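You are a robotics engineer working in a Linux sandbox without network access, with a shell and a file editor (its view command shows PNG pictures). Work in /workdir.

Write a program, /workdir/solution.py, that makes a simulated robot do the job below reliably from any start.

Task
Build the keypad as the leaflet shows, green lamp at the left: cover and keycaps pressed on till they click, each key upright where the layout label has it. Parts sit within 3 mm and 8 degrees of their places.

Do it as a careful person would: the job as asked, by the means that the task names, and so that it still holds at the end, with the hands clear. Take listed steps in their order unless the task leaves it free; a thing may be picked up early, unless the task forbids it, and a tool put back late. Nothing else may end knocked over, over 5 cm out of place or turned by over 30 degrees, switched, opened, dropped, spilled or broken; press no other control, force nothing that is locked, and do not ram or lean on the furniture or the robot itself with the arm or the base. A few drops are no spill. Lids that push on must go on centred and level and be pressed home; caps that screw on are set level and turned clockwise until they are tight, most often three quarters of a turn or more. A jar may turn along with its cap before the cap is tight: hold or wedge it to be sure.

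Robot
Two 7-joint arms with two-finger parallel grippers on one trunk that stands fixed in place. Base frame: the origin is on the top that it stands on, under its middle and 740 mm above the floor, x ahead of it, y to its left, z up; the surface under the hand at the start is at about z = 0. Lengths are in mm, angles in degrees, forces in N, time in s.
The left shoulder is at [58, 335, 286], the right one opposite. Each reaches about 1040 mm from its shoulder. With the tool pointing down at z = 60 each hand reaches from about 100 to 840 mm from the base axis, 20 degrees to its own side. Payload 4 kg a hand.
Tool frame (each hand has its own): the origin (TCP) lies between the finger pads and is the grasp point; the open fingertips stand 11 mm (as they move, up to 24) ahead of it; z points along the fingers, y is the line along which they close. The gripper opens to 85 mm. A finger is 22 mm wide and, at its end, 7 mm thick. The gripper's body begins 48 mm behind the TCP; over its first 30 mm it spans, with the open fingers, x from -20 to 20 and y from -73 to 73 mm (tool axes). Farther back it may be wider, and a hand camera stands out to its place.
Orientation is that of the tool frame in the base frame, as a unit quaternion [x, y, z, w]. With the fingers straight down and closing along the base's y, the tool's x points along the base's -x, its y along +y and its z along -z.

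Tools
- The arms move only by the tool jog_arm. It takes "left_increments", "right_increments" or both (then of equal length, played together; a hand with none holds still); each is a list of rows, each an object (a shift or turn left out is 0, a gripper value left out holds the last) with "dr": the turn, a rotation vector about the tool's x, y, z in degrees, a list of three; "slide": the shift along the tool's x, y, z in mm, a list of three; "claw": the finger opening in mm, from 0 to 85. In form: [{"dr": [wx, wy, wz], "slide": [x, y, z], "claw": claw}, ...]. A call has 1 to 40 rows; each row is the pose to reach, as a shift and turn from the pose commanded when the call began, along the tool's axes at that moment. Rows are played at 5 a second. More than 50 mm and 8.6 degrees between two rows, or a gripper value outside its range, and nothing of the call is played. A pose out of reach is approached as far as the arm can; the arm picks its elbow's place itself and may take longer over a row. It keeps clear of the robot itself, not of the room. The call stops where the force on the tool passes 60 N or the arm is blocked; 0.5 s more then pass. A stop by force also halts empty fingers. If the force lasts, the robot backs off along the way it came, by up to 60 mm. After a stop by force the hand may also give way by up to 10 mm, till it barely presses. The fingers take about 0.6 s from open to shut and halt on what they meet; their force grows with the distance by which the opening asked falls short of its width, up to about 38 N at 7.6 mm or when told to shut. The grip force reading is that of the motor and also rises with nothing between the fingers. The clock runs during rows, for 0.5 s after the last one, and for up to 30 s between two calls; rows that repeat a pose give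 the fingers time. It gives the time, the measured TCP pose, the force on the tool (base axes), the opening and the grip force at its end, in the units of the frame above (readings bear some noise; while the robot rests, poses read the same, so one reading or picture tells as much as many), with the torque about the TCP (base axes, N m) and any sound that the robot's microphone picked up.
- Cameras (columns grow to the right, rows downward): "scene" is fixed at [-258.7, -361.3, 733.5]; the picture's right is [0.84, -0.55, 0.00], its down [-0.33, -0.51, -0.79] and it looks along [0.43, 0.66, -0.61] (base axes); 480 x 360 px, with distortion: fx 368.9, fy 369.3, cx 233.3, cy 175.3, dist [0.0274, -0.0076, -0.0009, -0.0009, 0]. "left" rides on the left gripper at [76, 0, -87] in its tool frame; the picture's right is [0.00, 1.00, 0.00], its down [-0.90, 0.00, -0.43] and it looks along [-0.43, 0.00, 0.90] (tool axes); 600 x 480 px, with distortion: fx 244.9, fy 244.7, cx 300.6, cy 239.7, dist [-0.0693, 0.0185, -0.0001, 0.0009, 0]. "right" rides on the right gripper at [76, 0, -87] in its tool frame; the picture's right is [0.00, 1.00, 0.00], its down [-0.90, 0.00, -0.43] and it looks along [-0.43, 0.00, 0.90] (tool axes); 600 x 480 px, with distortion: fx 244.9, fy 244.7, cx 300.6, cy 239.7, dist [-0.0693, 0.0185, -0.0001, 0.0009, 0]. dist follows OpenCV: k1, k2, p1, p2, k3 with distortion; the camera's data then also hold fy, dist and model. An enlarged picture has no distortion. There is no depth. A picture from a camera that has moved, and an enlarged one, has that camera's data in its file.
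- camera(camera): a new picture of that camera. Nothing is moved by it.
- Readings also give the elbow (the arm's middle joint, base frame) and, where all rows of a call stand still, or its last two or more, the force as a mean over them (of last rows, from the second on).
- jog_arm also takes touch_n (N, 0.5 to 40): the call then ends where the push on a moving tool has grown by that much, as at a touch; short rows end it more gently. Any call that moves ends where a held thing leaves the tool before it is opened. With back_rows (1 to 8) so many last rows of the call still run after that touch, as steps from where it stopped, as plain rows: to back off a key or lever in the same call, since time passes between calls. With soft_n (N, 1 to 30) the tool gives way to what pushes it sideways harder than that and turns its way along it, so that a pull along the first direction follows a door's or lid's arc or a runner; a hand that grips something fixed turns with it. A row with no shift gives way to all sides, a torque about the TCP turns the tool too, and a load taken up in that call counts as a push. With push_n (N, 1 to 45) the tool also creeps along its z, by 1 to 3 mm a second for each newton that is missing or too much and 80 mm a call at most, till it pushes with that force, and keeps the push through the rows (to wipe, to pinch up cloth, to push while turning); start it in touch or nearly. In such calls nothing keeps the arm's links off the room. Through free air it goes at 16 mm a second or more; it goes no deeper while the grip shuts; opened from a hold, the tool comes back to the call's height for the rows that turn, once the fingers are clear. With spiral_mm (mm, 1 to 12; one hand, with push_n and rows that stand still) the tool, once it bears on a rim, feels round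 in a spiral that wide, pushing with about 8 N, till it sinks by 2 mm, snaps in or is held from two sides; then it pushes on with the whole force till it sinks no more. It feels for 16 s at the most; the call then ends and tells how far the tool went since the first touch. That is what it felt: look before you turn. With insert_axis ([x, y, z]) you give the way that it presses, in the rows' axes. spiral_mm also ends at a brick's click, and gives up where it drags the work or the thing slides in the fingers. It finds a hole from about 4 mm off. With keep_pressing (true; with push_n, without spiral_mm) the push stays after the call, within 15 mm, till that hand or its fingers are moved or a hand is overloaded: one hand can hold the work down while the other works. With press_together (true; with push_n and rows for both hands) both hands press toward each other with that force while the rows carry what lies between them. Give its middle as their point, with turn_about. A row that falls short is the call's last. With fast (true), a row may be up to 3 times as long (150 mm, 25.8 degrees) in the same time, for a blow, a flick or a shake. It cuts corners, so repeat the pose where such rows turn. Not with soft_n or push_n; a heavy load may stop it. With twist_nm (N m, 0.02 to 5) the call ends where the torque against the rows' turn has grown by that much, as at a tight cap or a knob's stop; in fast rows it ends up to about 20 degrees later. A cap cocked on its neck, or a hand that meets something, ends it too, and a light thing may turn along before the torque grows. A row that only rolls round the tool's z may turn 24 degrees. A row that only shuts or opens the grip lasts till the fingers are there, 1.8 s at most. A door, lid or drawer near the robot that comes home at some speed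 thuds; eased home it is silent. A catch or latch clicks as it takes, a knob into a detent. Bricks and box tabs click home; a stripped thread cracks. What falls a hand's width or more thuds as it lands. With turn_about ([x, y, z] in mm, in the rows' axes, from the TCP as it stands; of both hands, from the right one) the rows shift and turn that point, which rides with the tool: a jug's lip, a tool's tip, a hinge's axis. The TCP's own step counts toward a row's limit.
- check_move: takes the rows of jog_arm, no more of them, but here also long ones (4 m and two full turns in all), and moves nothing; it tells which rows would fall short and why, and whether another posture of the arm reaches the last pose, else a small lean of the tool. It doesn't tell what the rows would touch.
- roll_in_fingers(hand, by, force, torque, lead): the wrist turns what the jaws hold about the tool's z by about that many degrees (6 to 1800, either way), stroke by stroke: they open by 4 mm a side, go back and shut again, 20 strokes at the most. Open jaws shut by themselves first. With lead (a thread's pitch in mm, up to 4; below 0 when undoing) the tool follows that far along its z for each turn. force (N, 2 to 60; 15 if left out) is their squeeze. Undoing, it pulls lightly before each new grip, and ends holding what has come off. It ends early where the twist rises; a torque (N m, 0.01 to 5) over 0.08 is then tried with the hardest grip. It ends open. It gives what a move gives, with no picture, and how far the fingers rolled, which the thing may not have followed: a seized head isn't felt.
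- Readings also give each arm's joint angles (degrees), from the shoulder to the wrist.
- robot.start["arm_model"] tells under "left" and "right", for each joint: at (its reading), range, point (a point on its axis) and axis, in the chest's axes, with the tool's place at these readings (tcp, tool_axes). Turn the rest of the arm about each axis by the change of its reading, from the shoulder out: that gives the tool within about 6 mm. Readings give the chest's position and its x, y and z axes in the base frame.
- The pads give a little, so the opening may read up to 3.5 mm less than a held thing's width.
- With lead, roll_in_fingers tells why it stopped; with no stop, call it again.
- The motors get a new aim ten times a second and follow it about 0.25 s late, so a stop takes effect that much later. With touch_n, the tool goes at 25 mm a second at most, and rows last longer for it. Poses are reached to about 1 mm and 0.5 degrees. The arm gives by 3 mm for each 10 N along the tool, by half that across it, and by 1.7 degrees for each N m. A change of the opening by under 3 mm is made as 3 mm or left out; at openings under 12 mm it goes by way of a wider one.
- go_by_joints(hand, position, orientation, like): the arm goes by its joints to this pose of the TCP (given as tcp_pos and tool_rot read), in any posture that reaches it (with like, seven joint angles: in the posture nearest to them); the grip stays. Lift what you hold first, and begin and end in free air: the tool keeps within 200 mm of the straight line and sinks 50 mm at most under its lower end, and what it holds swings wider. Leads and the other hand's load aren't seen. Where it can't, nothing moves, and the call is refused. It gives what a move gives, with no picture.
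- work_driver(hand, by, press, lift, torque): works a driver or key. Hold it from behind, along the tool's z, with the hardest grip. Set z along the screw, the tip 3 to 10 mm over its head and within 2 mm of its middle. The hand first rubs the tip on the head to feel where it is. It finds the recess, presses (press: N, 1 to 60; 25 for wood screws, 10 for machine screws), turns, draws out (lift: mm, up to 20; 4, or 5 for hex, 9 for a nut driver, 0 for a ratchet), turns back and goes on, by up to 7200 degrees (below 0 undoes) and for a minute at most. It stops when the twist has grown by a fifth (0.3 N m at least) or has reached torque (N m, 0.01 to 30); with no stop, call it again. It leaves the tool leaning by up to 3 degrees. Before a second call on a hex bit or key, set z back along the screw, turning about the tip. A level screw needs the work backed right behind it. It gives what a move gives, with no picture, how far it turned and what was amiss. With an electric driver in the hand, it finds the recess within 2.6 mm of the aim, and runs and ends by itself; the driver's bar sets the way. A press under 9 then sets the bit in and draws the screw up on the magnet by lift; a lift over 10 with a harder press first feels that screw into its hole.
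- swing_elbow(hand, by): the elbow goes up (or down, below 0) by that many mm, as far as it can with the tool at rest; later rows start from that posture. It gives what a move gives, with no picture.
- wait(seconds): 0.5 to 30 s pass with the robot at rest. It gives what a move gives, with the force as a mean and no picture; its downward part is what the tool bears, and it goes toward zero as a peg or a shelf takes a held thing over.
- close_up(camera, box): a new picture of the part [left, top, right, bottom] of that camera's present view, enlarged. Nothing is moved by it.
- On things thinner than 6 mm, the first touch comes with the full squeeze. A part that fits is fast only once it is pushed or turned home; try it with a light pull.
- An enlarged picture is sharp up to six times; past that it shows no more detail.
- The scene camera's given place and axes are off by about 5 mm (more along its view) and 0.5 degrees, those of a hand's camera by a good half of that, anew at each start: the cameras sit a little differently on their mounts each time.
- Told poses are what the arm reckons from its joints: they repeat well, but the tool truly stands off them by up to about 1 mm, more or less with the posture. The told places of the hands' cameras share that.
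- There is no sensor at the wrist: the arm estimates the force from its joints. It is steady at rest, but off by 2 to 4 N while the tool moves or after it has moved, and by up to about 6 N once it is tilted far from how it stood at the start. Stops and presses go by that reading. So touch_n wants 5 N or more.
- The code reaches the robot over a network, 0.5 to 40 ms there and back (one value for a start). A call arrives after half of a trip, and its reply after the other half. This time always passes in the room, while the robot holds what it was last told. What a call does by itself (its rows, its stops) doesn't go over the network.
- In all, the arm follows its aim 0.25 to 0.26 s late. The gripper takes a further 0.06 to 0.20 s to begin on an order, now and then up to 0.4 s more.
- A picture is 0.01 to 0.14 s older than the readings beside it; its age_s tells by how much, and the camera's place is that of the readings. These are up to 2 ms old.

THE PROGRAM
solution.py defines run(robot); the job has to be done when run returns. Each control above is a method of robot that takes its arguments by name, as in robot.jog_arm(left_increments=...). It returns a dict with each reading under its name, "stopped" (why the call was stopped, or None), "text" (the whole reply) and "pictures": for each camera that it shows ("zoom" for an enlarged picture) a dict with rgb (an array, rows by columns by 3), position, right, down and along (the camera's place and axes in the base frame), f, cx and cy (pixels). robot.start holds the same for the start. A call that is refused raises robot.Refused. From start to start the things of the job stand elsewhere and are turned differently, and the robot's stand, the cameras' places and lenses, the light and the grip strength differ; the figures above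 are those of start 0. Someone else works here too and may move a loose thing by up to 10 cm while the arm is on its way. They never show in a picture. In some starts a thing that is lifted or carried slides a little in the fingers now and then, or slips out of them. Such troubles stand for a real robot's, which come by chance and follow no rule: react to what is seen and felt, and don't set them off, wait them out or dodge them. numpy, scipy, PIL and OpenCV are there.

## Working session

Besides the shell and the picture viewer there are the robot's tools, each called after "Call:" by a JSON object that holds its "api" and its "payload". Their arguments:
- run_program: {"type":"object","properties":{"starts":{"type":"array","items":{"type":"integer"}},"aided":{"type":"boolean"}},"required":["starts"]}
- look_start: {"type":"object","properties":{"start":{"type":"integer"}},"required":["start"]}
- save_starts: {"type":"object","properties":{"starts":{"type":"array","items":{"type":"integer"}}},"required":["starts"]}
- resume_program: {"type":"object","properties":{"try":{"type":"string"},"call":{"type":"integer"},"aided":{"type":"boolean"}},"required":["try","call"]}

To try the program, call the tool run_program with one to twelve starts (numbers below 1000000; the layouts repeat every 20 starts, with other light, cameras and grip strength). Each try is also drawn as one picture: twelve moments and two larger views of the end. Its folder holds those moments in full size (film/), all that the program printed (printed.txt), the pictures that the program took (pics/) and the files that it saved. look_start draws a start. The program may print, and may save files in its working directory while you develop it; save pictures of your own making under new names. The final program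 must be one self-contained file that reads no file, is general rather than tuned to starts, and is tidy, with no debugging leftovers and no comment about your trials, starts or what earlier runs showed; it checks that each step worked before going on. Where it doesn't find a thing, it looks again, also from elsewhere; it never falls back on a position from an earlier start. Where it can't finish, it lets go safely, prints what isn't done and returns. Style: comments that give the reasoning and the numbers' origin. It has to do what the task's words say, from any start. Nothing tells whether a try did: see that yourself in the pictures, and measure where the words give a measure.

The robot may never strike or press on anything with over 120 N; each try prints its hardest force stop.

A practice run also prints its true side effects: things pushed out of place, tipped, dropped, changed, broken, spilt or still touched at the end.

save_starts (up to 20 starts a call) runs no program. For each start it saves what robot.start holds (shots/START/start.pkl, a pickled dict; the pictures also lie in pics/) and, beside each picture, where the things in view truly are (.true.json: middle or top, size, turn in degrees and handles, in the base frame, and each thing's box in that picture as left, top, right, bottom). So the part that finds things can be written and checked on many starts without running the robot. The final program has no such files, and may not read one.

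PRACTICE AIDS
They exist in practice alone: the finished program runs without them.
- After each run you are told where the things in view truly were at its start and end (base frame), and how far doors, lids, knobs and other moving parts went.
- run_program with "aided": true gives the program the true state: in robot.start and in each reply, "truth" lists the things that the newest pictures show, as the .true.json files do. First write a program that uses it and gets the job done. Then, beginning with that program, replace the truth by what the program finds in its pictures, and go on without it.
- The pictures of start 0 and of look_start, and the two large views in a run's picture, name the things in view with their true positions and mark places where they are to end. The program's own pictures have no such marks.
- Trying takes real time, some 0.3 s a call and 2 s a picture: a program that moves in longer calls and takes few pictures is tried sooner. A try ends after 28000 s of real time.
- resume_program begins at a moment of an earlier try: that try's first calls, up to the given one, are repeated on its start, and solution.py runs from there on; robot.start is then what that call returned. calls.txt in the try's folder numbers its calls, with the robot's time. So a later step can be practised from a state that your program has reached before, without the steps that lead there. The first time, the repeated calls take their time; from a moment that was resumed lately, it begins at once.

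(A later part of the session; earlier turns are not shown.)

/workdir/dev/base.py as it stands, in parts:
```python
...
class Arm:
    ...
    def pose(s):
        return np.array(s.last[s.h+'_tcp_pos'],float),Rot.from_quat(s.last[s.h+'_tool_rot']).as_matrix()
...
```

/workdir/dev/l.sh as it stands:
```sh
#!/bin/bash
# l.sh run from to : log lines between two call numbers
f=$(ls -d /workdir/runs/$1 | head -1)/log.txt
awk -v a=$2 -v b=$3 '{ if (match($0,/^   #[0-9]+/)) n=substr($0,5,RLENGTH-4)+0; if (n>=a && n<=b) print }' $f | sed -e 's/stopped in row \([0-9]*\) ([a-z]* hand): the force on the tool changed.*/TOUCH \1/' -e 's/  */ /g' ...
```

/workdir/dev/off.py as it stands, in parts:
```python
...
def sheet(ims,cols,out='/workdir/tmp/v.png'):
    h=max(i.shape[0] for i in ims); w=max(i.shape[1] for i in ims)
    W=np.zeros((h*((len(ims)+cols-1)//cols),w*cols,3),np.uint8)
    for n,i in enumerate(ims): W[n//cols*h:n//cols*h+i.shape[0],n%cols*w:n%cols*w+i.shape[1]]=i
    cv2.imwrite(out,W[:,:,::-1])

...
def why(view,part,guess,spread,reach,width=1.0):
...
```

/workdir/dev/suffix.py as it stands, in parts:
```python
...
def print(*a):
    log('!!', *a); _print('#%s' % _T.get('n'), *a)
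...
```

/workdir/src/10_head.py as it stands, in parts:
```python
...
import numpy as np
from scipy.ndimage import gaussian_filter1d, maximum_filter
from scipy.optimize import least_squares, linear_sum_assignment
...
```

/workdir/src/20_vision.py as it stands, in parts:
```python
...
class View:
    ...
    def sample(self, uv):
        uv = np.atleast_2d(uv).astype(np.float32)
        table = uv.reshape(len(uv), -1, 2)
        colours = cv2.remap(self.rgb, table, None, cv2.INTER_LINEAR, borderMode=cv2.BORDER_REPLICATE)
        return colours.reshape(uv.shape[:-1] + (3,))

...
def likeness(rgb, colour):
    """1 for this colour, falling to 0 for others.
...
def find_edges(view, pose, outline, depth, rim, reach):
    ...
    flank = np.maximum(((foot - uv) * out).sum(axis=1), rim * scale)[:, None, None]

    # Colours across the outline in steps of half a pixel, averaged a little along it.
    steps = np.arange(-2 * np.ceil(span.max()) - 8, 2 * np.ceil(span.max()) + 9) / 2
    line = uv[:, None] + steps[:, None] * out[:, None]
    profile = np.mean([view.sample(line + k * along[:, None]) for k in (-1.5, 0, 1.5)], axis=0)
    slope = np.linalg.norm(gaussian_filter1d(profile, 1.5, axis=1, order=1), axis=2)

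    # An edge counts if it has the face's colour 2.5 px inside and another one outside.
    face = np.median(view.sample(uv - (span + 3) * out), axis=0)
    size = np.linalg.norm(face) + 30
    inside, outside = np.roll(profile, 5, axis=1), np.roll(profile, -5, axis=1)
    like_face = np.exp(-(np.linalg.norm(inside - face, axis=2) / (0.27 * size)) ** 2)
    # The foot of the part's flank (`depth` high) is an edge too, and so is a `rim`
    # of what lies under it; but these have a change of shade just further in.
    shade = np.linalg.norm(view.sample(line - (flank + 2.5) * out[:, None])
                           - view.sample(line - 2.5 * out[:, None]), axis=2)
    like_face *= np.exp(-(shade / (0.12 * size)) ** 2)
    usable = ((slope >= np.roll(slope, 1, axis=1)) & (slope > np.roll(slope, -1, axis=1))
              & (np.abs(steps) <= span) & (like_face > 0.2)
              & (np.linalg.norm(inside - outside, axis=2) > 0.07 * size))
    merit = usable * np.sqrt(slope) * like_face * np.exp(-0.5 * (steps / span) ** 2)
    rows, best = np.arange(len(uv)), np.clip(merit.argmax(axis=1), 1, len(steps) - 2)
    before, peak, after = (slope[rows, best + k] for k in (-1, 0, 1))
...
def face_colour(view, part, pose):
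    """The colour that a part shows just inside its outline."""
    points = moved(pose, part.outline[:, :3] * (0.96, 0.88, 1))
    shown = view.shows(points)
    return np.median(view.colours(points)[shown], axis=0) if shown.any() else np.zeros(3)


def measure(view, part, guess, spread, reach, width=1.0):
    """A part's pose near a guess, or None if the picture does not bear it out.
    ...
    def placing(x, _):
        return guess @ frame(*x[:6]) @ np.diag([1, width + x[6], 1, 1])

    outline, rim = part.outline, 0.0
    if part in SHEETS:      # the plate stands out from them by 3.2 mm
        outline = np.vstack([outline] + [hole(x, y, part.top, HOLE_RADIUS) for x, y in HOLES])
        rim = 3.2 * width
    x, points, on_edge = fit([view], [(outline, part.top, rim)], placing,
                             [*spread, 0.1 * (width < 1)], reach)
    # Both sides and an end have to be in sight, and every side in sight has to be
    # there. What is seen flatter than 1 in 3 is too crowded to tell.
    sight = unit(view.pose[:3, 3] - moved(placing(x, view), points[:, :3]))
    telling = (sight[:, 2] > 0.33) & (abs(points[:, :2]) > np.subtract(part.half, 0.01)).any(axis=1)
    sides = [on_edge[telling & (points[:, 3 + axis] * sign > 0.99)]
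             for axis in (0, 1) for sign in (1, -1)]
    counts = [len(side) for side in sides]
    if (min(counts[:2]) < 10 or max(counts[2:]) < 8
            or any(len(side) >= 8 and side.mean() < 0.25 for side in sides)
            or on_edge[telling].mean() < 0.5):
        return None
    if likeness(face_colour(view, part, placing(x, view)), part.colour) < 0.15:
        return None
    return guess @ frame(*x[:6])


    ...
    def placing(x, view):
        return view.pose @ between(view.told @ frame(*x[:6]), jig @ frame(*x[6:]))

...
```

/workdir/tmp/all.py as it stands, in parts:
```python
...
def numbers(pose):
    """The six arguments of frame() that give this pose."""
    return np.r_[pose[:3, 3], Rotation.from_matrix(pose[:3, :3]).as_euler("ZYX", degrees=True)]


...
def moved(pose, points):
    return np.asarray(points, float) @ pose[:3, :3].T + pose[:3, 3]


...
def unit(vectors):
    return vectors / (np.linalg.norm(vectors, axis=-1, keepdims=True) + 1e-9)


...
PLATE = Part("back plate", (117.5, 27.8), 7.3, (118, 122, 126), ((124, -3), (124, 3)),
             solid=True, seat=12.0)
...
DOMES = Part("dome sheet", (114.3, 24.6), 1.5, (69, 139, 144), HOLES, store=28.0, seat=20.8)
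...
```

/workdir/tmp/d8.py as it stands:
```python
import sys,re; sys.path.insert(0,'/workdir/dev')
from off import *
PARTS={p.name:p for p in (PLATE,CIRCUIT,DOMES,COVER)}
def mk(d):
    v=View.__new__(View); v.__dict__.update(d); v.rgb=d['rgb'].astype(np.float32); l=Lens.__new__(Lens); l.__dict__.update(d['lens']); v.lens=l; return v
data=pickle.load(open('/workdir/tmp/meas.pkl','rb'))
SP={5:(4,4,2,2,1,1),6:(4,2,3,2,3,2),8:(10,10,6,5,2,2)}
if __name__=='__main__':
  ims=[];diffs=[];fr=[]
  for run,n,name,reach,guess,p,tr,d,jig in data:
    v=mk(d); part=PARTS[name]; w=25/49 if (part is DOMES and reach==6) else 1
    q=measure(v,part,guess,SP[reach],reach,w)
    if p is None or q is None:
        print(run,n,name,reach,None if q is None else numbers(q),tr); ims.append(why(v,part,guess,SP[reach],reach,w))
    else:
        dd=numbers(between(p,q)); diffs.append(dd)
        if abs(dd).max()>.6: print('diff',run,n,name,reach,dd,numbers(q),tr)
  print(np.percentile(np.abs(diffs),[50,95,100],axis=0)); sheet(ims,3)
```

View /workdir/tmp/v.png

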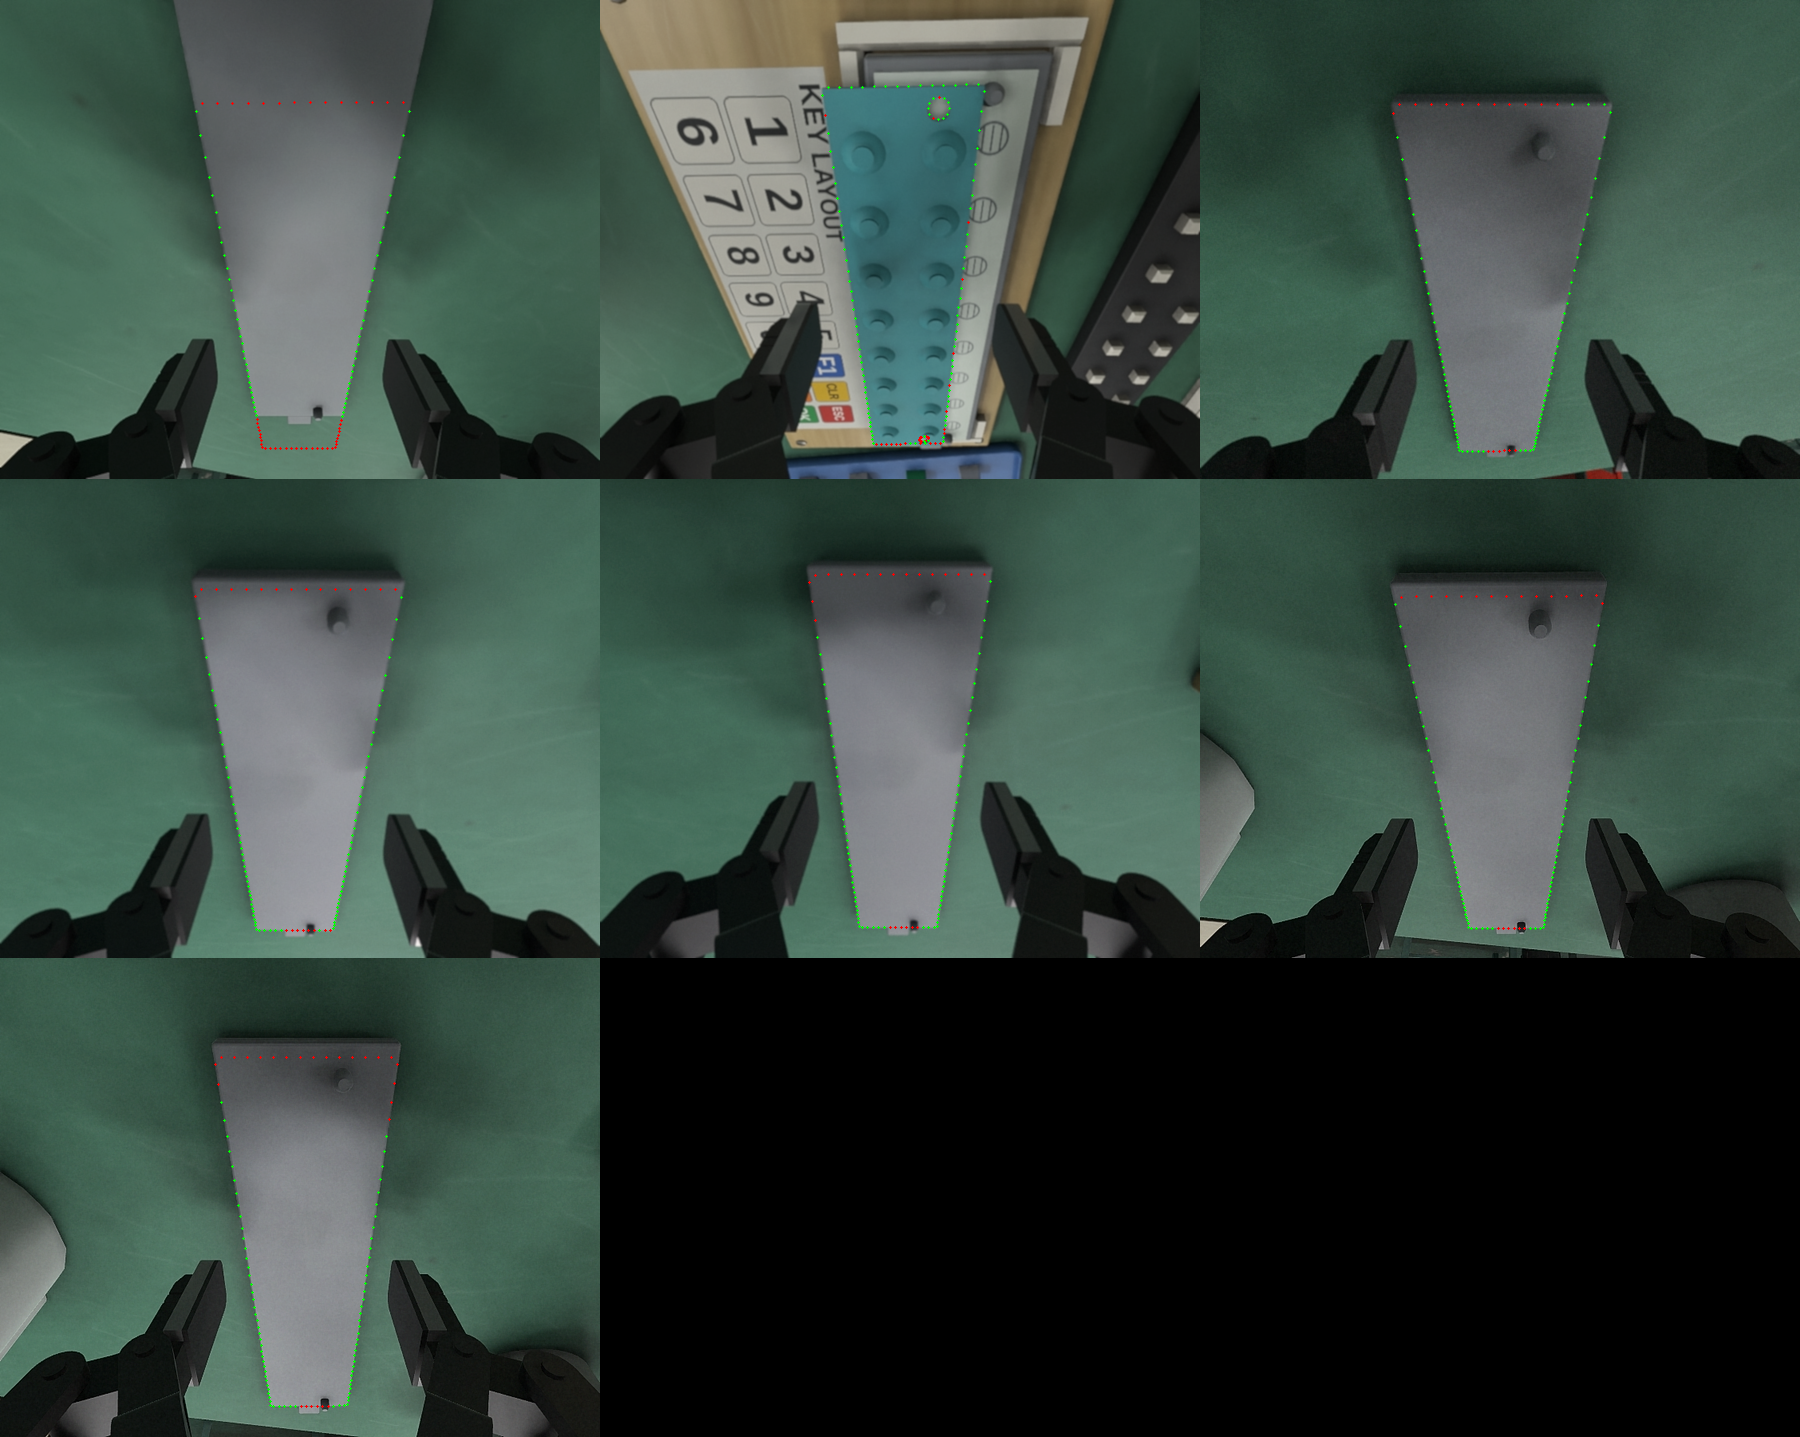

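```bash
cd /workdir && python3 - <<'EOF'
s=open('src/20_vision.py').read()
s=s.replace('''    # An edge counts if it has the face's colour 2.5 px inside and another one outside.
    face = np.median(view.sample(uv - (span + 3) * out), axis=0)
    size = np.linalg.norm(face) + 30
''','''    # An edge counts if it has the face's colour 2.5 px inside and another one outside.
    # The hand's shadow darkens stretches of the face by up to a half.
    within = view.sample(uv - (span + 3) * out) + 1
    face = np.median(within, axis=0)
    light = median_filter(within.sum(axis=1), 11, mode="nearest") / face.sum()
    face = face * np.clip(light, 0.5, 1.3)[:, None, None]
    size = np.linalg.norm(face, axis=2) + 30
''')
open('src/20_vision.py','w').write(s)
s=open('src/10_head.py').read()
s=s.replace('gaussian_filter1d, maximum_filter','gaussian_filter1d, maximum_filter, median_filter')
open('src/10_head.py','w').write(s)
EOF
python3 tmp/d8.py | cut -c1-220
```

```text
028_start1 19 back plate 5 None [([182.0, 604.0, 7.0], -147.0, 0, [0.0, 15.0])]
[-0.    1.04 -0.5   0.35 -0.17 -0.    0.  ] [(40, 31), (40, 31), (14, 0), (14, 0)] [ 99.66 128.34 111.8 ] like 0.12 marks 0.80
028_start1 22 back plate 8 None [([190.0, 609.0, 7.0], -147.0, 0, [0.0, 15.0])]
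[ 3.96  0.16  0.05 -0.35 -0.39 -0.    0.  ] [(36, 34), (36, 34), (0, 0), (14, 1)] [ 94.06 102.27 100.48] like 0.77 marks 0.00
diff 028_start1 33 back plate 6 [ 1.4   0.4  -0.74 -0.32 -0.76 -0.02] [322.36 236.98  26.29 -90.52  -0.42  -0.79] [([323.0, 232.0, 34.0], -90.0, 0, [26.0, 42.0])]
diff 028_start12 24 back plate 6 [-2.04  0.83 -2.54  0.26  0.99 -0.09] [325.38 288.32  25.97 -90.01   0.03   0.23] [([325.0, 283.0, 34.0], -90.0, 0, [26.0, 42.0])]
diff 028_start12 29 back plate 6 [-3.52  1.37 -4.25  0.51  1.69 -0.15] [326.34 289.56  23.71 -89.7    0.99   0.75] [([326.0, 284.0, 31.0], -90.0, 1, [22.0, 40.0])]
diff 028_start12 97 cover 6 [ 1.09 -0.4  -1.27  0.29 -0.61 -0.07] [325.07 288.88  36.6  -89.22  -0.34  -0.31] [([325.0, 289.0, 46.0], -89.0, 1, [36.0, 55.0])]
diff 028_start12 100 cover 6 [ 1.61 -0.61 -1.91  0.36 -0.81  0.13] [324.59 287.76  33.38 -89.71  -0.51  -0.12] [([324.0, 288.0, 42.0], -90.0, 1, [33.0, 51.0])]
028_start2 43 back plate 8 None [([325.0, 182.0, 19.0], -90.0, 0, [12.0, 27.0])]
[-0.9   0.29 -6.42 -0.14  0.29  1.23  0.  ] [(40, 36), (40, 40), (14, 2), (14, 14)] [88.73 91.83 94.86] like 0.79 marks 0.80
028_start3 110 dome sheet 5 None [([308.0, 283.0, 24.0], -90.0, 0, [21.0, 26.0])]
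[-0.68  0.56 -1.04  0.37 -0.64 -0.05  0.  ] [(42, 42), (42, 34), (16, 3), (16, 15)] [ 68.66 121.43 125.67] like 0.61 marks 0.81
028_start4 19 back plate 5 [143.38 582.54  -0.27 153.36  -0.19  -0.24] [([138.0, 585.0, 7.0], 153.0, 0, [0.0, 15.0])]
[-0.68  0.01 -0.07 -0.1  -0.5   0.07  0.  ] [(40, 40), (40, 40), (14, 8), (14, 14)] [117.21 121.53 124.14] like 1.00 marks 0.99
diff 028_start4 29 back plate 6 [ 1.06  0.01  0.06 -0.01  0.09  0.01] [323.78 288.4   25.18 -90.    -2.62   0.26] [([324.0, 283.0, 33.0], -90.0, 3, [19.0, 47.0])]
diff 028_start4 31 back plate 6 [-0.85  0.87 -2.12  0.28  0.92 -0.07] [325.09 286.13  25.49 -89.88  -0.13   0.17] [([325.0, 280.0, 33.0], -90.0, 1, [25.0, 42.0])]
diff 028_start4 90 cover 6 [ 0.71 -0.28 -0.82  0.22 -0.39  0.26] [324.71 288.07  35.55 -89.52  -0.31   0.2 ] [([324.0, 288.0, 44.0], -90.0, 0, [36.0, 53.0])]
028_start6 19 back plate 5 [152.79 651.66  -0.59 175.26  -0.    -0.61] [([148.0, 652.0, 7.0], 175.0, 0, [0.0, 15.0])]
[ 0.44 -0.63 -0.75 -0.13 -0.7  -0.11  0.  ] [(40, 40), (40, 40), (14, 5), (14, 13)] [142.3  145.5  150.48] like 0.91 marks 0.98
028_start6 24 back plate 5 [153.47 651.6   -0.71 175.25  -0.07  -0.75] [([148.0, 652.0, 7.0], 175.0, 0, [0.0, 15.0])]
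[-0.24 -0.58 -0.63 -0.13 -0.75 -0.09  0.  ] [(40, 40), (40, 40), (14, 5), (14, 14)] [132.96 136.1  140.82] like 0.96 marks 0.98
028_start7 34 back plate 5 None [([56.0, 166.0, 7.0], -164.0, 0, [0.0, 15.0])]
[-0.54  1.   -0.05  0.74 -0.54  0.01  0.  ] [(40, 40), (40, 40), (14, 0), (14, 10)] [121.95 124.84 127.77] like 0.99 marks 0.98
028_start7 39 back plate 5 None [([56.0, 166.0, 7.0], -164.0, 0, [0.0, 15.0])]
[-1.63  2.22  0.89  0.31 -0.7  -0.05  0.  ] [(40, 40), (40, 40), (14, 0), (14, 14)] [137.6 140.5 144.2] like 0.94 marks 0.98
diff 028_start7 49 back plate 6 [ 1.31  0.59 -1.21  0.08 -0.32 -0.15] [275.85 -60.79  26.89 -89.41  -0.53  -0.46] [([275.0, -68.0, 33.0], -90.0, 1, [25.0, 42.0])]
diff 028_start7 102 cover 6 [ 2.13 -0.46 -1.09  0.65 -1.39  0.26] [275.81 -62.12  37.07 -89.33  -0.99   0.04] [([274.0, -64.0, 44.0], -90.0, 0, [35.0, 52.0])]
diff 028_start8 83 cover 6 [ 1.18 -0.44 -1.29  0.23 -0.56  0.21] [275.07 539.92  34.1  -89.97   0.04   0.24] [([275.0, 540.0, 43.0], -90.0, 0, [35.0, 52.0])]
028_start9 78 dome sheet 6 None [([275.0, 538.0, 35.0], -90.0, 3, [26.0, 43.0])]
[-0.27 -0.65  0.46 -0.1   1.64 -0.16 -0.  ] [(37, 34), (42, 26), (16, 2), (16, 16)] [ 74.56 127.84 134.27] like 0.49 marks 0.42
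diff 028_start9 99 cover 6 [ 1.66 -0.61 -1.85  0.28 -0.75  0.2 ] [274.53 538.71  35.17 -89.87  -0.28  -0.13] [([275.0, 539.0, 44.0], -90.0, 0, [35.0, 53.0])]
[[0.   0.   0.   0.   0.   0.  ]
 [0.86 0.29 0.74 0.12 0.33 0.12]
 [3.52 1.37 4.25 0.65 1.69 0.33]]
```

```bash
cd /workdir && dev/l.sh 028_start3 52 80 230
```

```text
 #52 t=90.6 l 10 [ 289.4 582. 101.2 -180. 10.21] F [0.4, 0.0, -0.7] w 85.3 0.0 j [75, -38, 114, 131, 51, 35, 3] 
 #53 close_up [81, 0, 525, 354]
 measure dome sheet 8 [348.02 583.64 27.45 -89.49 0.25 -0.16] ('vs guess', array([-2.49, -3.66, -1.66, 0.1 , 0.19, -0.1 ])) [([350.0, 584.0, 31.0], -89.0, 0, [28.0, 34.0])]
 sight_jig [-0. 0. 0. 0.]
 #54 t=94.4 l 15 [ 348.9 536.5 72.4 -269.46 -20.2 ] F [1.4, 1.9, -1.5] w 64.5 0.1 j [114, -47, 116, 133, 81, 62, 33] 
 #55 close_up [112, 58, 491, 361]
 measure dome sheet 5 [347.65 585.24 27.55 -89.59 0.2 -0.22] ('vs guess', array([-1.6 , -0.35, 0.09, -0.11, -0.04, -0.06])) [([350.0, 584.0, 31.0], -89.0, 0, [28.0, 34.0])]
 #56 t=97.0 l 10 [ 348.2 539. 49. -269.4 -20.28] F [1.3, 0.7, -0.3] w 64.5 0.0 j [116, -50, 119, 134, 88, 62, 28] 
 #57 t=98.6 l 2 [ 348.1 538.8 49.8 -269.41 -20.44] F [1.3, 1.0, 1.7] w 25.5 6.5 j [116, -50, 119, 134, 88, 62, 28] 
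 #58 t=100.1 l 5 [ 348.5 539.2 61.6 -269.42 -20.36] F [1.2, 1.2, -2.0] w 25.5 6.4 j [115, -48, 117, 134, 85, 62, 30] 
 #59 t=102.6 l 10 [ 321.2 239.8 58. -271.01 -19.87] F [1.2, 1.3, -1.4] w 25.5 7.0 j [172, -50, 118, 130, 64, 66, -10] 
 #60 close_up [72, 32, 512, 385]
 measure dome sheet 6 [321.62 286.87 35.49 -91.11 -0.26 -0.78] ('vs guess', array([-0.86, -0.28, 0.2 , -0.11, -0.13, -0.44])) [([323.0, 285.0, 38.0], -91.0, 1, [34.0, 43.0])]
 sight_jig [-0. -0.25 -0.04 -0.02]
 #61 t=103.7 l 2 [ 324. 240.7 57.6 -270.32 -20.2 ] F [-0.2, 0.4, -1.6] w 25.5 6.6 j [172, -50, 118, 130, 64, 66, -10] 
 #62 t=104.6 l 2 [ 323.2 240. 56.4 -270.48 -20.2 ] F [-0.1, 0.6, -2.0] w 25.5 6.6 j [172, -50, 118, 130, 64, 66, -10] 
 #63 t=105.5 l 2 [ 322.7 239.2 57.1 -270.48 -20.2 ] F [0.9, 1.1, -1.7] w 25.5 6.5 j [173, -50, 118, 130, 64, 66, -10] 
 #64 t=106.4 l 2 [ 323.2 239.9 57.2 -270.48 -19.87] F [1.0, 1.8, -0.6] w 25.5 6.7 j [172, -50, 118, 130, 64, 66, -10] 
 #65 t=107.4 l 2 [ 323.5 240. 51.1 -270.99 -20.2 ] F [-0.2, 1.1, -0.6] w 25.5 6.3 j [173, -51, 119, 130, 65, 66, -11] 
 #66 t=108.3 l 2 [ 323.5 240.1 51. -270.51 -20.2 ] F [1.0, -0.1, -2.2] w 25.5 7.3 j [173, -51, 119, 130, 65, 66, -11] 
 #67 t=109.2 l 2 [ 321.9 239.8 50.7 -270.51 -20.2 ] F [1.5, 0.2, -1.2] w 25.5 7.1 j [173, -51, 119, 130, 65, 66, -11] 
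 #68 t=110.2 l 2 [ 323.4 240. 50.6 -270.52 -19.79] F [-0.7, 1.0, -1.6] w 25.5 6.5 j [172, -51, 119, 130, 65, 66, -10] 
 #69 t=111.7 l 2 [ 323.4 240. 50.6 -270.52 -19.79] F [-0.7, 1.0, -1.4] w 61.9 0.1 j [172, -51, 119, 130, 65, 66, -10] 
 #70 t=113.2 l 5 [ 323.3 239.6 65.8 -270.53 -19.71] F [2.1, 0.4, -1.9] w 62.4 0.1 j [171, -49, 117, 130, 62, 67, -8] 
 #71 t=116.7 l 15 [ 280. 286.7 105.5 -179.78 -3.09] F [1.1, 0.5, -0.8] w 85.3 0.1 j [138, -24, 118, 141, 36, 36, -50] 
 #72 close_up [69, 0, 539, 375]
 measure dome sheet 8 [322.52 284.96 23.49 -90.51 0.03 5.85] ('vs guess', array([ 2.08, -0.77, 2.76, 0.13, 0.03, 5.85])) [([324.0, 284.0, 28.0], -90.0, 10, [21.0, 35.0])]
 sight_jig [-1.43 -0.23 0.04 0.01]
 #73 t=120.3 l 15 [320.3 331.4 68.3 -90.65 -20.12] F [-0.4, -0.3, 0.3] w 64.5 0.2 j [122, -34, 138, 137, 8, 24, -77] 
 #74 close_up [119, 57, 503, 364]
 measure dome sheet 5 [324.05 284.47 24.3 -90.63 -0.33 6.03] ('vs guess', array([ 0.48, 1.61, 0.65, -0.08, -0.37, 0.19])) [([324.0, 284.0, 28.0], -90.0, 10, [21.0, 35.0])]
 #75 t=122.9 l 10 [321.8 331. 45.5 -90.83 -20.04] F [0.3, 0.3, 0.0] w 64.0 0.1 j [126, -38, 142, 138, 11, 19, -78] 
 #76 t=125.2 l 2 [322.5 331.3 47. -90.67 -20.52] F [-1.1, -0.1, 3.8] w 23.7 12.5 j [125, -38, 142, 138, 10, 20, -78] 
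 #77 t=126.2 l 5 [322.7 331.1 56.1 -90.67 -20.52] F [-1.2, 0.2, -0.5] w 22.1 0.1 j [124, -37, 140, 137, 10, 21, -78] stopped in row 4 (left hand): the held thing left the tool; the commanded pose is now the measured one
!! laying the dome sheet: stopped in row 4 (left hand): the held thing left the tool; the commanded pose is now the measured one; trying again
 #78 t=127.6 l 2 [322.6 330.9 56.2 -90.6 -20.62] F [-0.1, 1.0, -0.7] w 61.9 0.0 j [124, -37, 140, 137, 10, 21, -78] 
 #79 t=128.9 l 4 [322.3 331.1 90. -90.57 -20.62] F [-0.7, 0.8, -1.7] w 61.9 0.1 j [118, -31, 133, 136, 6, 29, -76] 
 #80 t=132.6 l 15 [ 278.8 285.1 107. -179.89 -2.86] F [-0.5, 1.0, -1.0] w 85.3 0.0 j [136, -24, 116, 141, 36, 36, -50] 
```

```bash
cd /workdir && cat > tmp/d10.py <<'EOF'
import sys; sys.path.insert(0,'/workdir/tmp')
from d8 import *
want=[(a.split(':')[0],int(a.split(':')[1])) for a in sys.argv[1:]]
ims=[]
for run,n,name,reach,guess,p,tr,d,jig in data:
    if (run[9:],n) in want:
        v=mk(d); part=PARTS[name]; w=25/49 if (part is DOMES and reach==6) else 1
        print(run,n,numbers(guess),None if p is None else numbers(p),tr); ims.append(cv2.resize(why(v,part,guess,SP[reach],reach,w),None,fx=1.5,fy=1.5))
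sheet(ims,2)
EOF
python3 tmp/d10.py 7:39 2:43 9:78 7:102
```

```text
028_start2 43 [323.97 187.76  18.93 -89.82  -0.03   0.16] [324.3  188.57  12.58 -89.96   0.27   1.42] [([325.0, 182.0, 19.0], -90.0, 0, [12.0, 27.0])]
[-0.9   0.29 -6.42 -0.14  0.29  1.23  0.  ] [(40, 36), (40, 40), (14, 2), (14, 14)] [88.73 91.83 94.86] like 0.79 marks 0.80
028_start7 39 [  60.74  167.59   -0.47 -163.8     0.22    0.28] None [([56.0, 166.0, 7.0], -164.0, 0, [0.0, 15.0])]
[-1.63  2.22  0.89  0.31 -0.7  -0.05  0.  ] [(40, 40), (40, 40), (14, 0), (14, 14)] [137.6 140.5 144.2] like 0.94 marks 0.98
028_start7 102 [273.8  -62.91  34.39 -90.    -0.36  -0.  ] [276.27 -59.99  38.17 -89.99   0.4   -0.22] [([274.0, -64.0, 44.0], -90.0, 0, [35.0, 52.0])]
[-0.78  2.01  2.69  0.67 -0.63  0.05  0.  ] [(40, 37), (34, 28), (14, 11), (14, 12)] [78.12 79.09 79.19] like 0.69 marks 0.91
028_start9 78 [274.86 538.1   33.33 -90.06   0.24   0.25] [274.23 537.65  34.48 -90.23   0.52   0.15] [([275.0, 538.0, 35.0], -90.0, 3, [26.0, 43.0])]
[-0.27 -0.65  0.46 -0.1   1.64 -0.16 -0.  ] [(37, 34), (42, 26), (16, 2), (16, 16)] [ 74.56 127.84 134.27] like 0.49 marks 0.42
```

View /workdir/tmp/v.png

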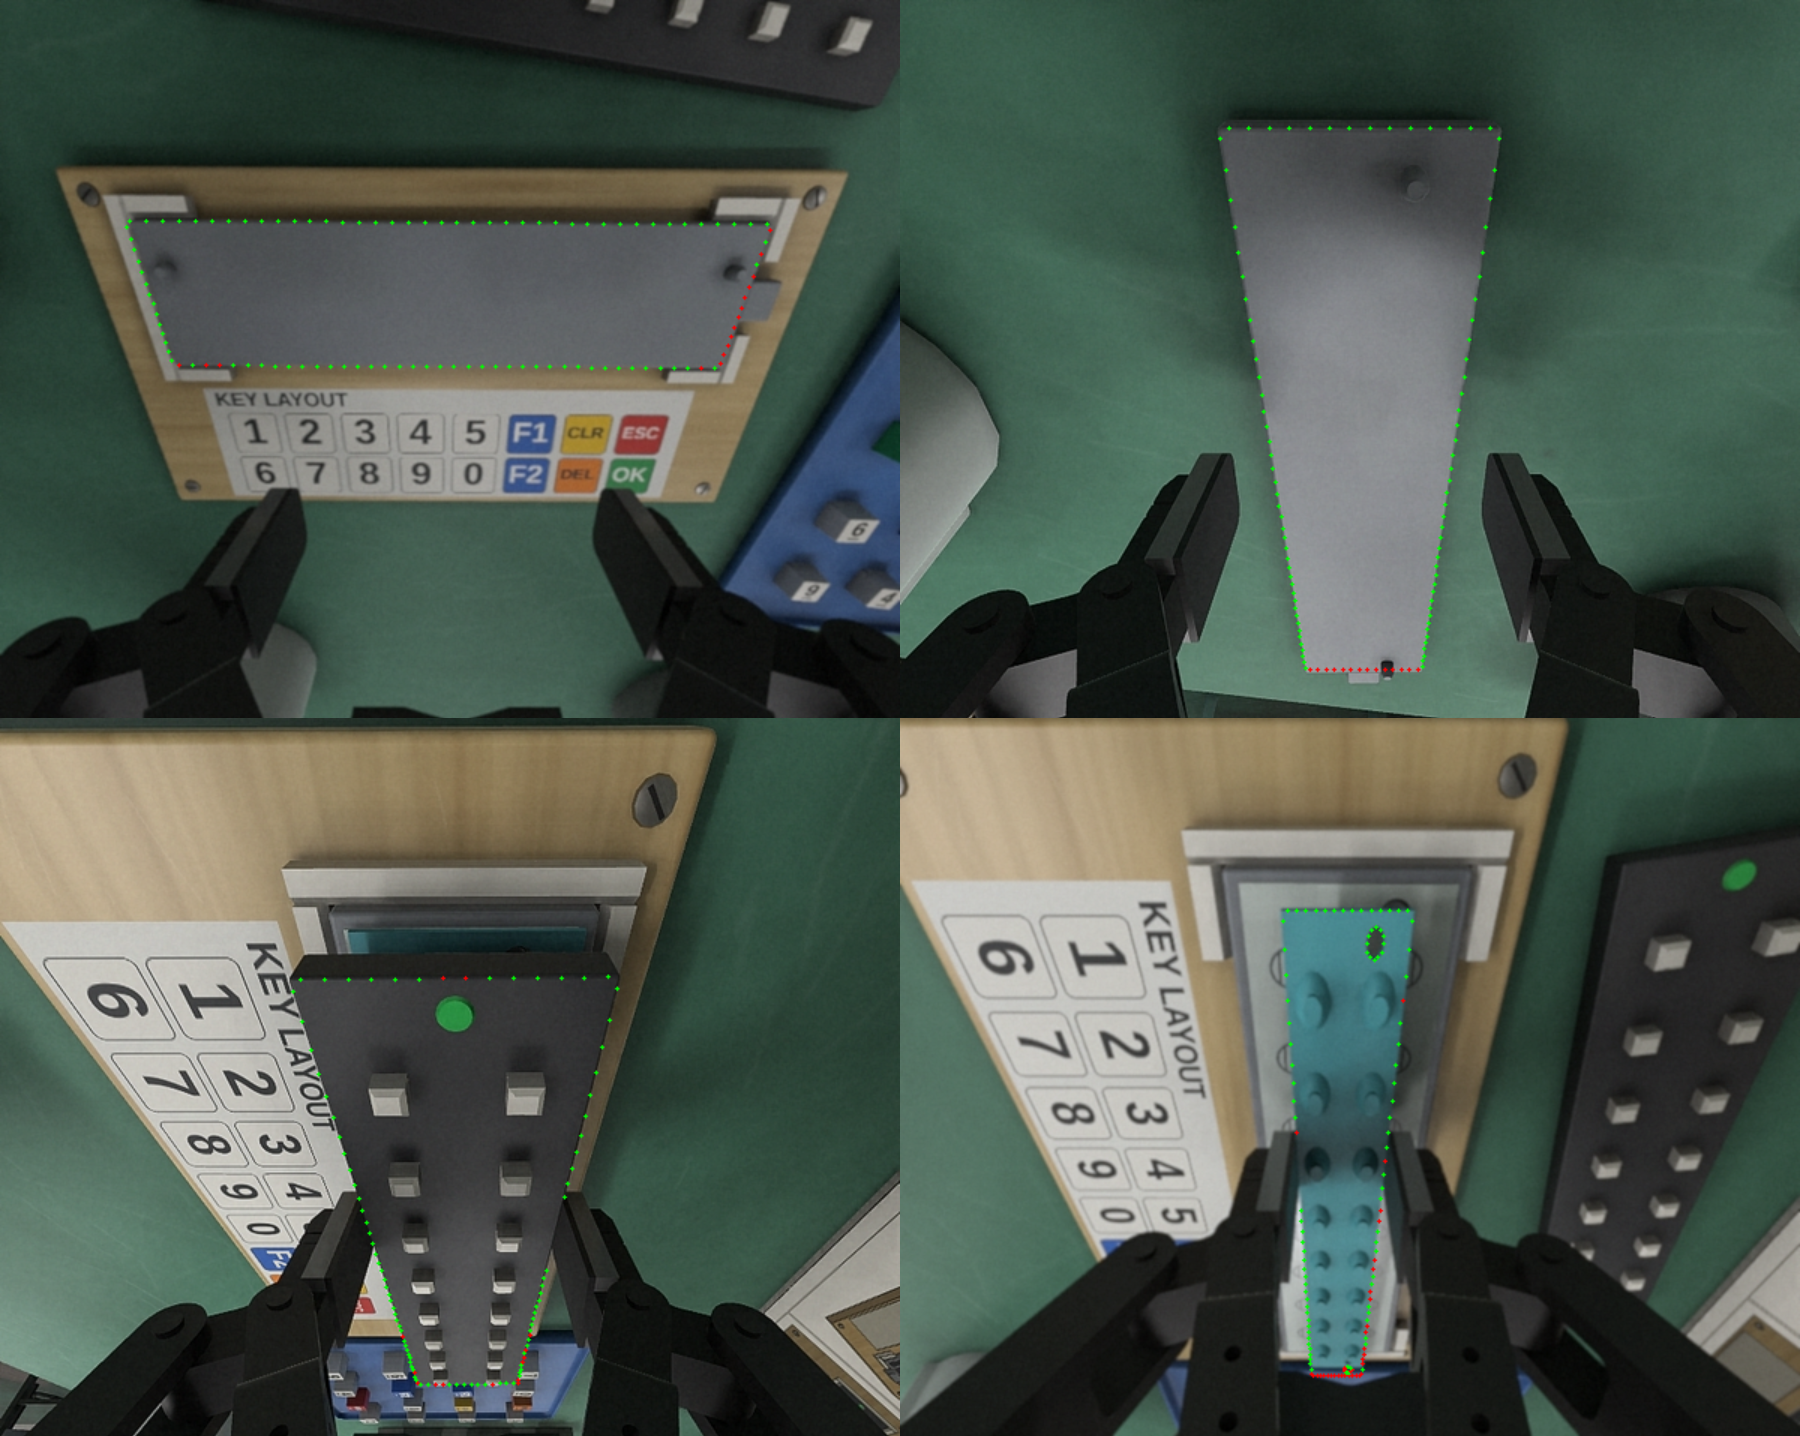

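```bash
cd /workdir && python3 - <<'EOF'
s=open('src/20_vision.py').read()
a=s.index("    # Both sides and an end have to be in sight"); b=s.index("    if likeness(face_colour(view, part, placing")
s=s[:a]+'''    # Both sides and an end have to be there. What is seen flatter than 1 in 3 is too
    # crowded to tell.
    sight = unit(view.pose[:3, 3] - moved(placing(x, view), points[:, :3]))
    telling = (sight[:, 2] > 0.33) & (abs(points[:, :2]) > np.subtract(part.half, 0.01)).any(axis=1)
    sides = [on_edge[telling & (points[:, 3 + axis] * sign > 0.99)].sum()
             for axis in (0, 1) for sign in (1, -1)]
    if min(sides[:2]) < 8 or max(sides[2:]) < 6 or on_edge[telling].mean() < 0.5:
        return None
'''+s[b:]
open('src/20_vision.py','w').write(s)
EOF
cat > tmp/d11.py <<'EOF'
import sys; sys.path.insert(0,'/workdir/tmp')
from d8 import *
H={'back plate':15,'circuit sheet':.8,'dome sheet':5.6,'cover':16}
for R,sp in ((6,(4,2,3,2,3,2)),(9,(4,2,3,2,3,2)),(9,(3,1.5,2,1.5,4,1.5))):
  print('reach',R,sp); E=[]
  for run,n,name,reach,guess,p,tr,d,jig in data:
    if reach!=6: continue
    v=mk(d); part=PARTS[name]; w=25/49 if part is DOMES else 1
    q=measure(v,part,guess,sp,R,w)
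    if q is None: print(run,n,name,None); continue
    c,yaw,tilt,(f,t)=tr[0]
    cc=moved(q,(5.2 if part is PLATE else 0,0,H[name]/2)); x=numbers(q)
    tt=np.degrees(np.arcsin(max(t-f-H[name],0)/230))
    e=np.r_[cc-c,abs(x[4])+abs(x[5])*.24-tt]; E.append(e)
    if abs(e[:3]).max()>1.6 or abs(e[3])>.7: print(run,n,name,e,x[4:],'%.1f'%tt)
  print(np.mean(E,axis=0),np.std(E,axis=0))
EOF
python3 tmp/d11.py; grep -h calibrate runs/028*/log.txt
```

```text
reach 6 (4, 2, 3, 2, 3, 2)
028_start12 69 dome sheet [ 0.84  0.13  3.22 -1.33] [-1.42 -0.38] 2.8
028_start3 42 circuit sheet [-0.64  1.68 -0.04 -0.29] [-0.15 -0.44] 0.5
028_start3 60 dome sheet [-1.37  1.91  0.28 -0.45] [-0.24 -0.65] 0.8
028_start7 49 back plate [0.97 2.08 1.44 0.14] [-0.53 -0.46] 0.5
028_start7 67 circuit sheet [-3.78 -1.03  1.24  0.27] [ 0.31 -1.07] 0.3
028_start7 85 dome sheet [-3.8  -1.49  0.74  0.6 ] [ 1.12 -0.3 ] 0.6
028_start7 102 cover [1.8  2.02 1.07 0.75] [-0.99  0.04] 0.2
028_start7 118 cover [2.19 1.76 1.55 0.67] [-0.82  0.44] 0.2
028_start7 134 cover [-3.12 -1.15  0.74 -0.01] [0.47 0.06] 0.5
028_start8 26 back plate [-0.59  0.97 -1.82  0.37] [0.56 0.23] 0.2
028_start9 78 dome sheet [-0.8   0.28  1.59 -0.94] [1.88 0.09] 2.8
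[-0.15  0.28 -0.28 -0.  ] [1.02 0.77 0.9  0.35]
reach 9 (4, 2, 3, 2, 3, 2)
028_start11 28 back plate [-1.27  2.3   2.18 -0.12] [ 0.31 -0.28] 0.5
028_start12 24 back plate [-0.55 -1.75  2.15  0.79] [-0.96  0.32] 0.2
028_start12 29 back plate [-1.25 -3.04  4.52  0.16] [-0.68  0.94] 0.7
028_start2 24 back plate [-1.24  0.15  1.49  0.81] [-0.76  0.2 ] 0.0
028_start3 42 circuit sheet [-0.64  1.68 -0.04 -0.29] [-0.15 -0.45] 0.5
028_start3 60 dome sheet [-1.37  1.89  0.33 -0.46] [-0.24 -0.59] 0.8
028_start4 31 back plate [-0.89 -0.84  2.33  0.56] [-0.98  0.32] 0.5
028_start7 49 back plate [0.97 1.98 1.38 0.18] [-0.57 -0.45] 0.5
028_start7 67 circuit sheet [-3.78 -1.03  1.24  0.27] [ 0.31 -1.07] 0.3
028_start7 85 dome sheet [-3.8  -1.49  0.74  0.59] [ 1.12 -0.29] 0.6
028_start7 102 cover [1.8  2.02 1.07 0.75] [-0.99  0.04] 0.2
028_start7 118 cover [2.19 1.76 1.56 0.67] [-0.82  0.44] 0.2
028_start7 134 cover [-3.12 -1.14  0.73 -0.  ] [0.47 0.09] 0.5
028_start8 26 back plate [-0.59  0.97 -1.83  0.37] [0.56 0.23] 0.2
[-0.26  0.17 -0.1   0.08] [1.05 0.96 1.15 0.3 ]
reach 9 (3, 1.5, 2, 1.5, 4, 1.5)
028_start11 28 back plate [-1.22  2.15  2.   -0.18] [ 0.27 -0.2 ] 0.5
028_start12 24 back plate [-0.49 -1.6   1.96  0.7 ] [-0.91  0.2 ] 0.2
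028_start12 29 back plate [-1.18 -2.87  4.36  0.09] [-0.64  0.84] 0.7
028_start2 24 back plate [-1.19  0.27  1.35  0.75] [-0.72  0.13] 0.0
028_start3 42 circuit sheet [-0.65  1.68 -0.04 -0.3 ] [-0.15 -0.39] 0.5
028_start3 60 dome sheet [-1.38  1.88  0.34 -0.49] [-0.24 -0.49] 0.8
028_start4 31 back plate None
028_start7 49 back plate [0.92 1.75 1.24 0.24] [-0.65 -0.37] 0.5
028_start7 67 circuit sheet [-3.77 -0.99  1.16  0.29] [ 0.34 -1.02] 0.3
028_start7 85 dome sheet [-3.76 -1.08 -0.04  0.9 ] [ 1.44 -0.25] 0.6
028_start7 102 cover [1.78 1.97 1.01 0.76] [-1.    0.02] 0.2
028_start7 118 cover [2.19 1.74 1.46 0.6 ] [-0.79  0.25] 0.2
028_start7 134 cover [-3.12 -1.11  0.69  0.02] [0.49 0.13] 0.5
028_start8 26 back plate [-0.6   0.97 -1.76  0.36] [0.55 0.25] 0.2
[-0.25  0.18 -0.14  0.07] [1.05 0.93 1.07 0.3 ]
  calibrate [-2.15  1.14  4.38 -0.04 -0.1  -0.06] [323.65 237.55   0.01 -90.05   0.     0.  ]
  calibrate [ 2.86  2.18 -2.99 -0.08 -0.26 -0.02] [324.74 336.89  -0.05 -90.29   0.     0.  ]
  calibrate [-0.99  0.93  1.24  0.07  0.15  0.05] [325.89 337.24  -0.   -90.05   0.     0.  ]
  calibrate [-4.02 -0.19 -1.53 -0.27  0.29 -0.07] [325.46 287.69  -0.01 -89.9    0.     0.  ]
  calibrate [-2.48  2.32  2.84 -0.16 -0.02  0.03] [324.71 188.02  -0.02 -89.88   0.     0.  ]
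  calibrate [ 0.04  0.67  0.14  0.41 -0.43 -0.22] [324.06 286.52  -0.03 -90.55   0.     0.  ]
  calibrate [-2.71  0.22  5.34  0.04  0.08 -0.08] [324.97 287.51   0.02 -89.94   0.     0.  ]
  calibrate [-0.7  -0.09  2.45 -0.    0.09  0.04] [324.91 -12.72  -0.16 -89.88   0.     0.  ]
  calibrate [-0.53 -1.52 -3.07 -0.02 -0.2   0.06] [325.22 386.81  -0.   -90.04   0.     0.  ]
  calibrate [ 3.06 -2.43 -4.01 -0.12  0.3  -0.42] [275.18 -63.19  -0.04 -90.21   0.     0.  ]
  calibrate [ 2.51 -1.57 -2.06 -0.01 -0.15  0.02] [274.19 -63.16  -0.37 -89.96   0.     0.  ]
  calibrate [-1.87 -1.83 -3.03 -0.05  0.13 -0.08] [275.04 538.25  -0.32 -89.91   0.     0.  ]
  calibrate [-3.2   0.39 -8.33 -0.16 -0.12  0.22] [274.96 537.18  -0.17 -90.16   0.     0.  ]
```

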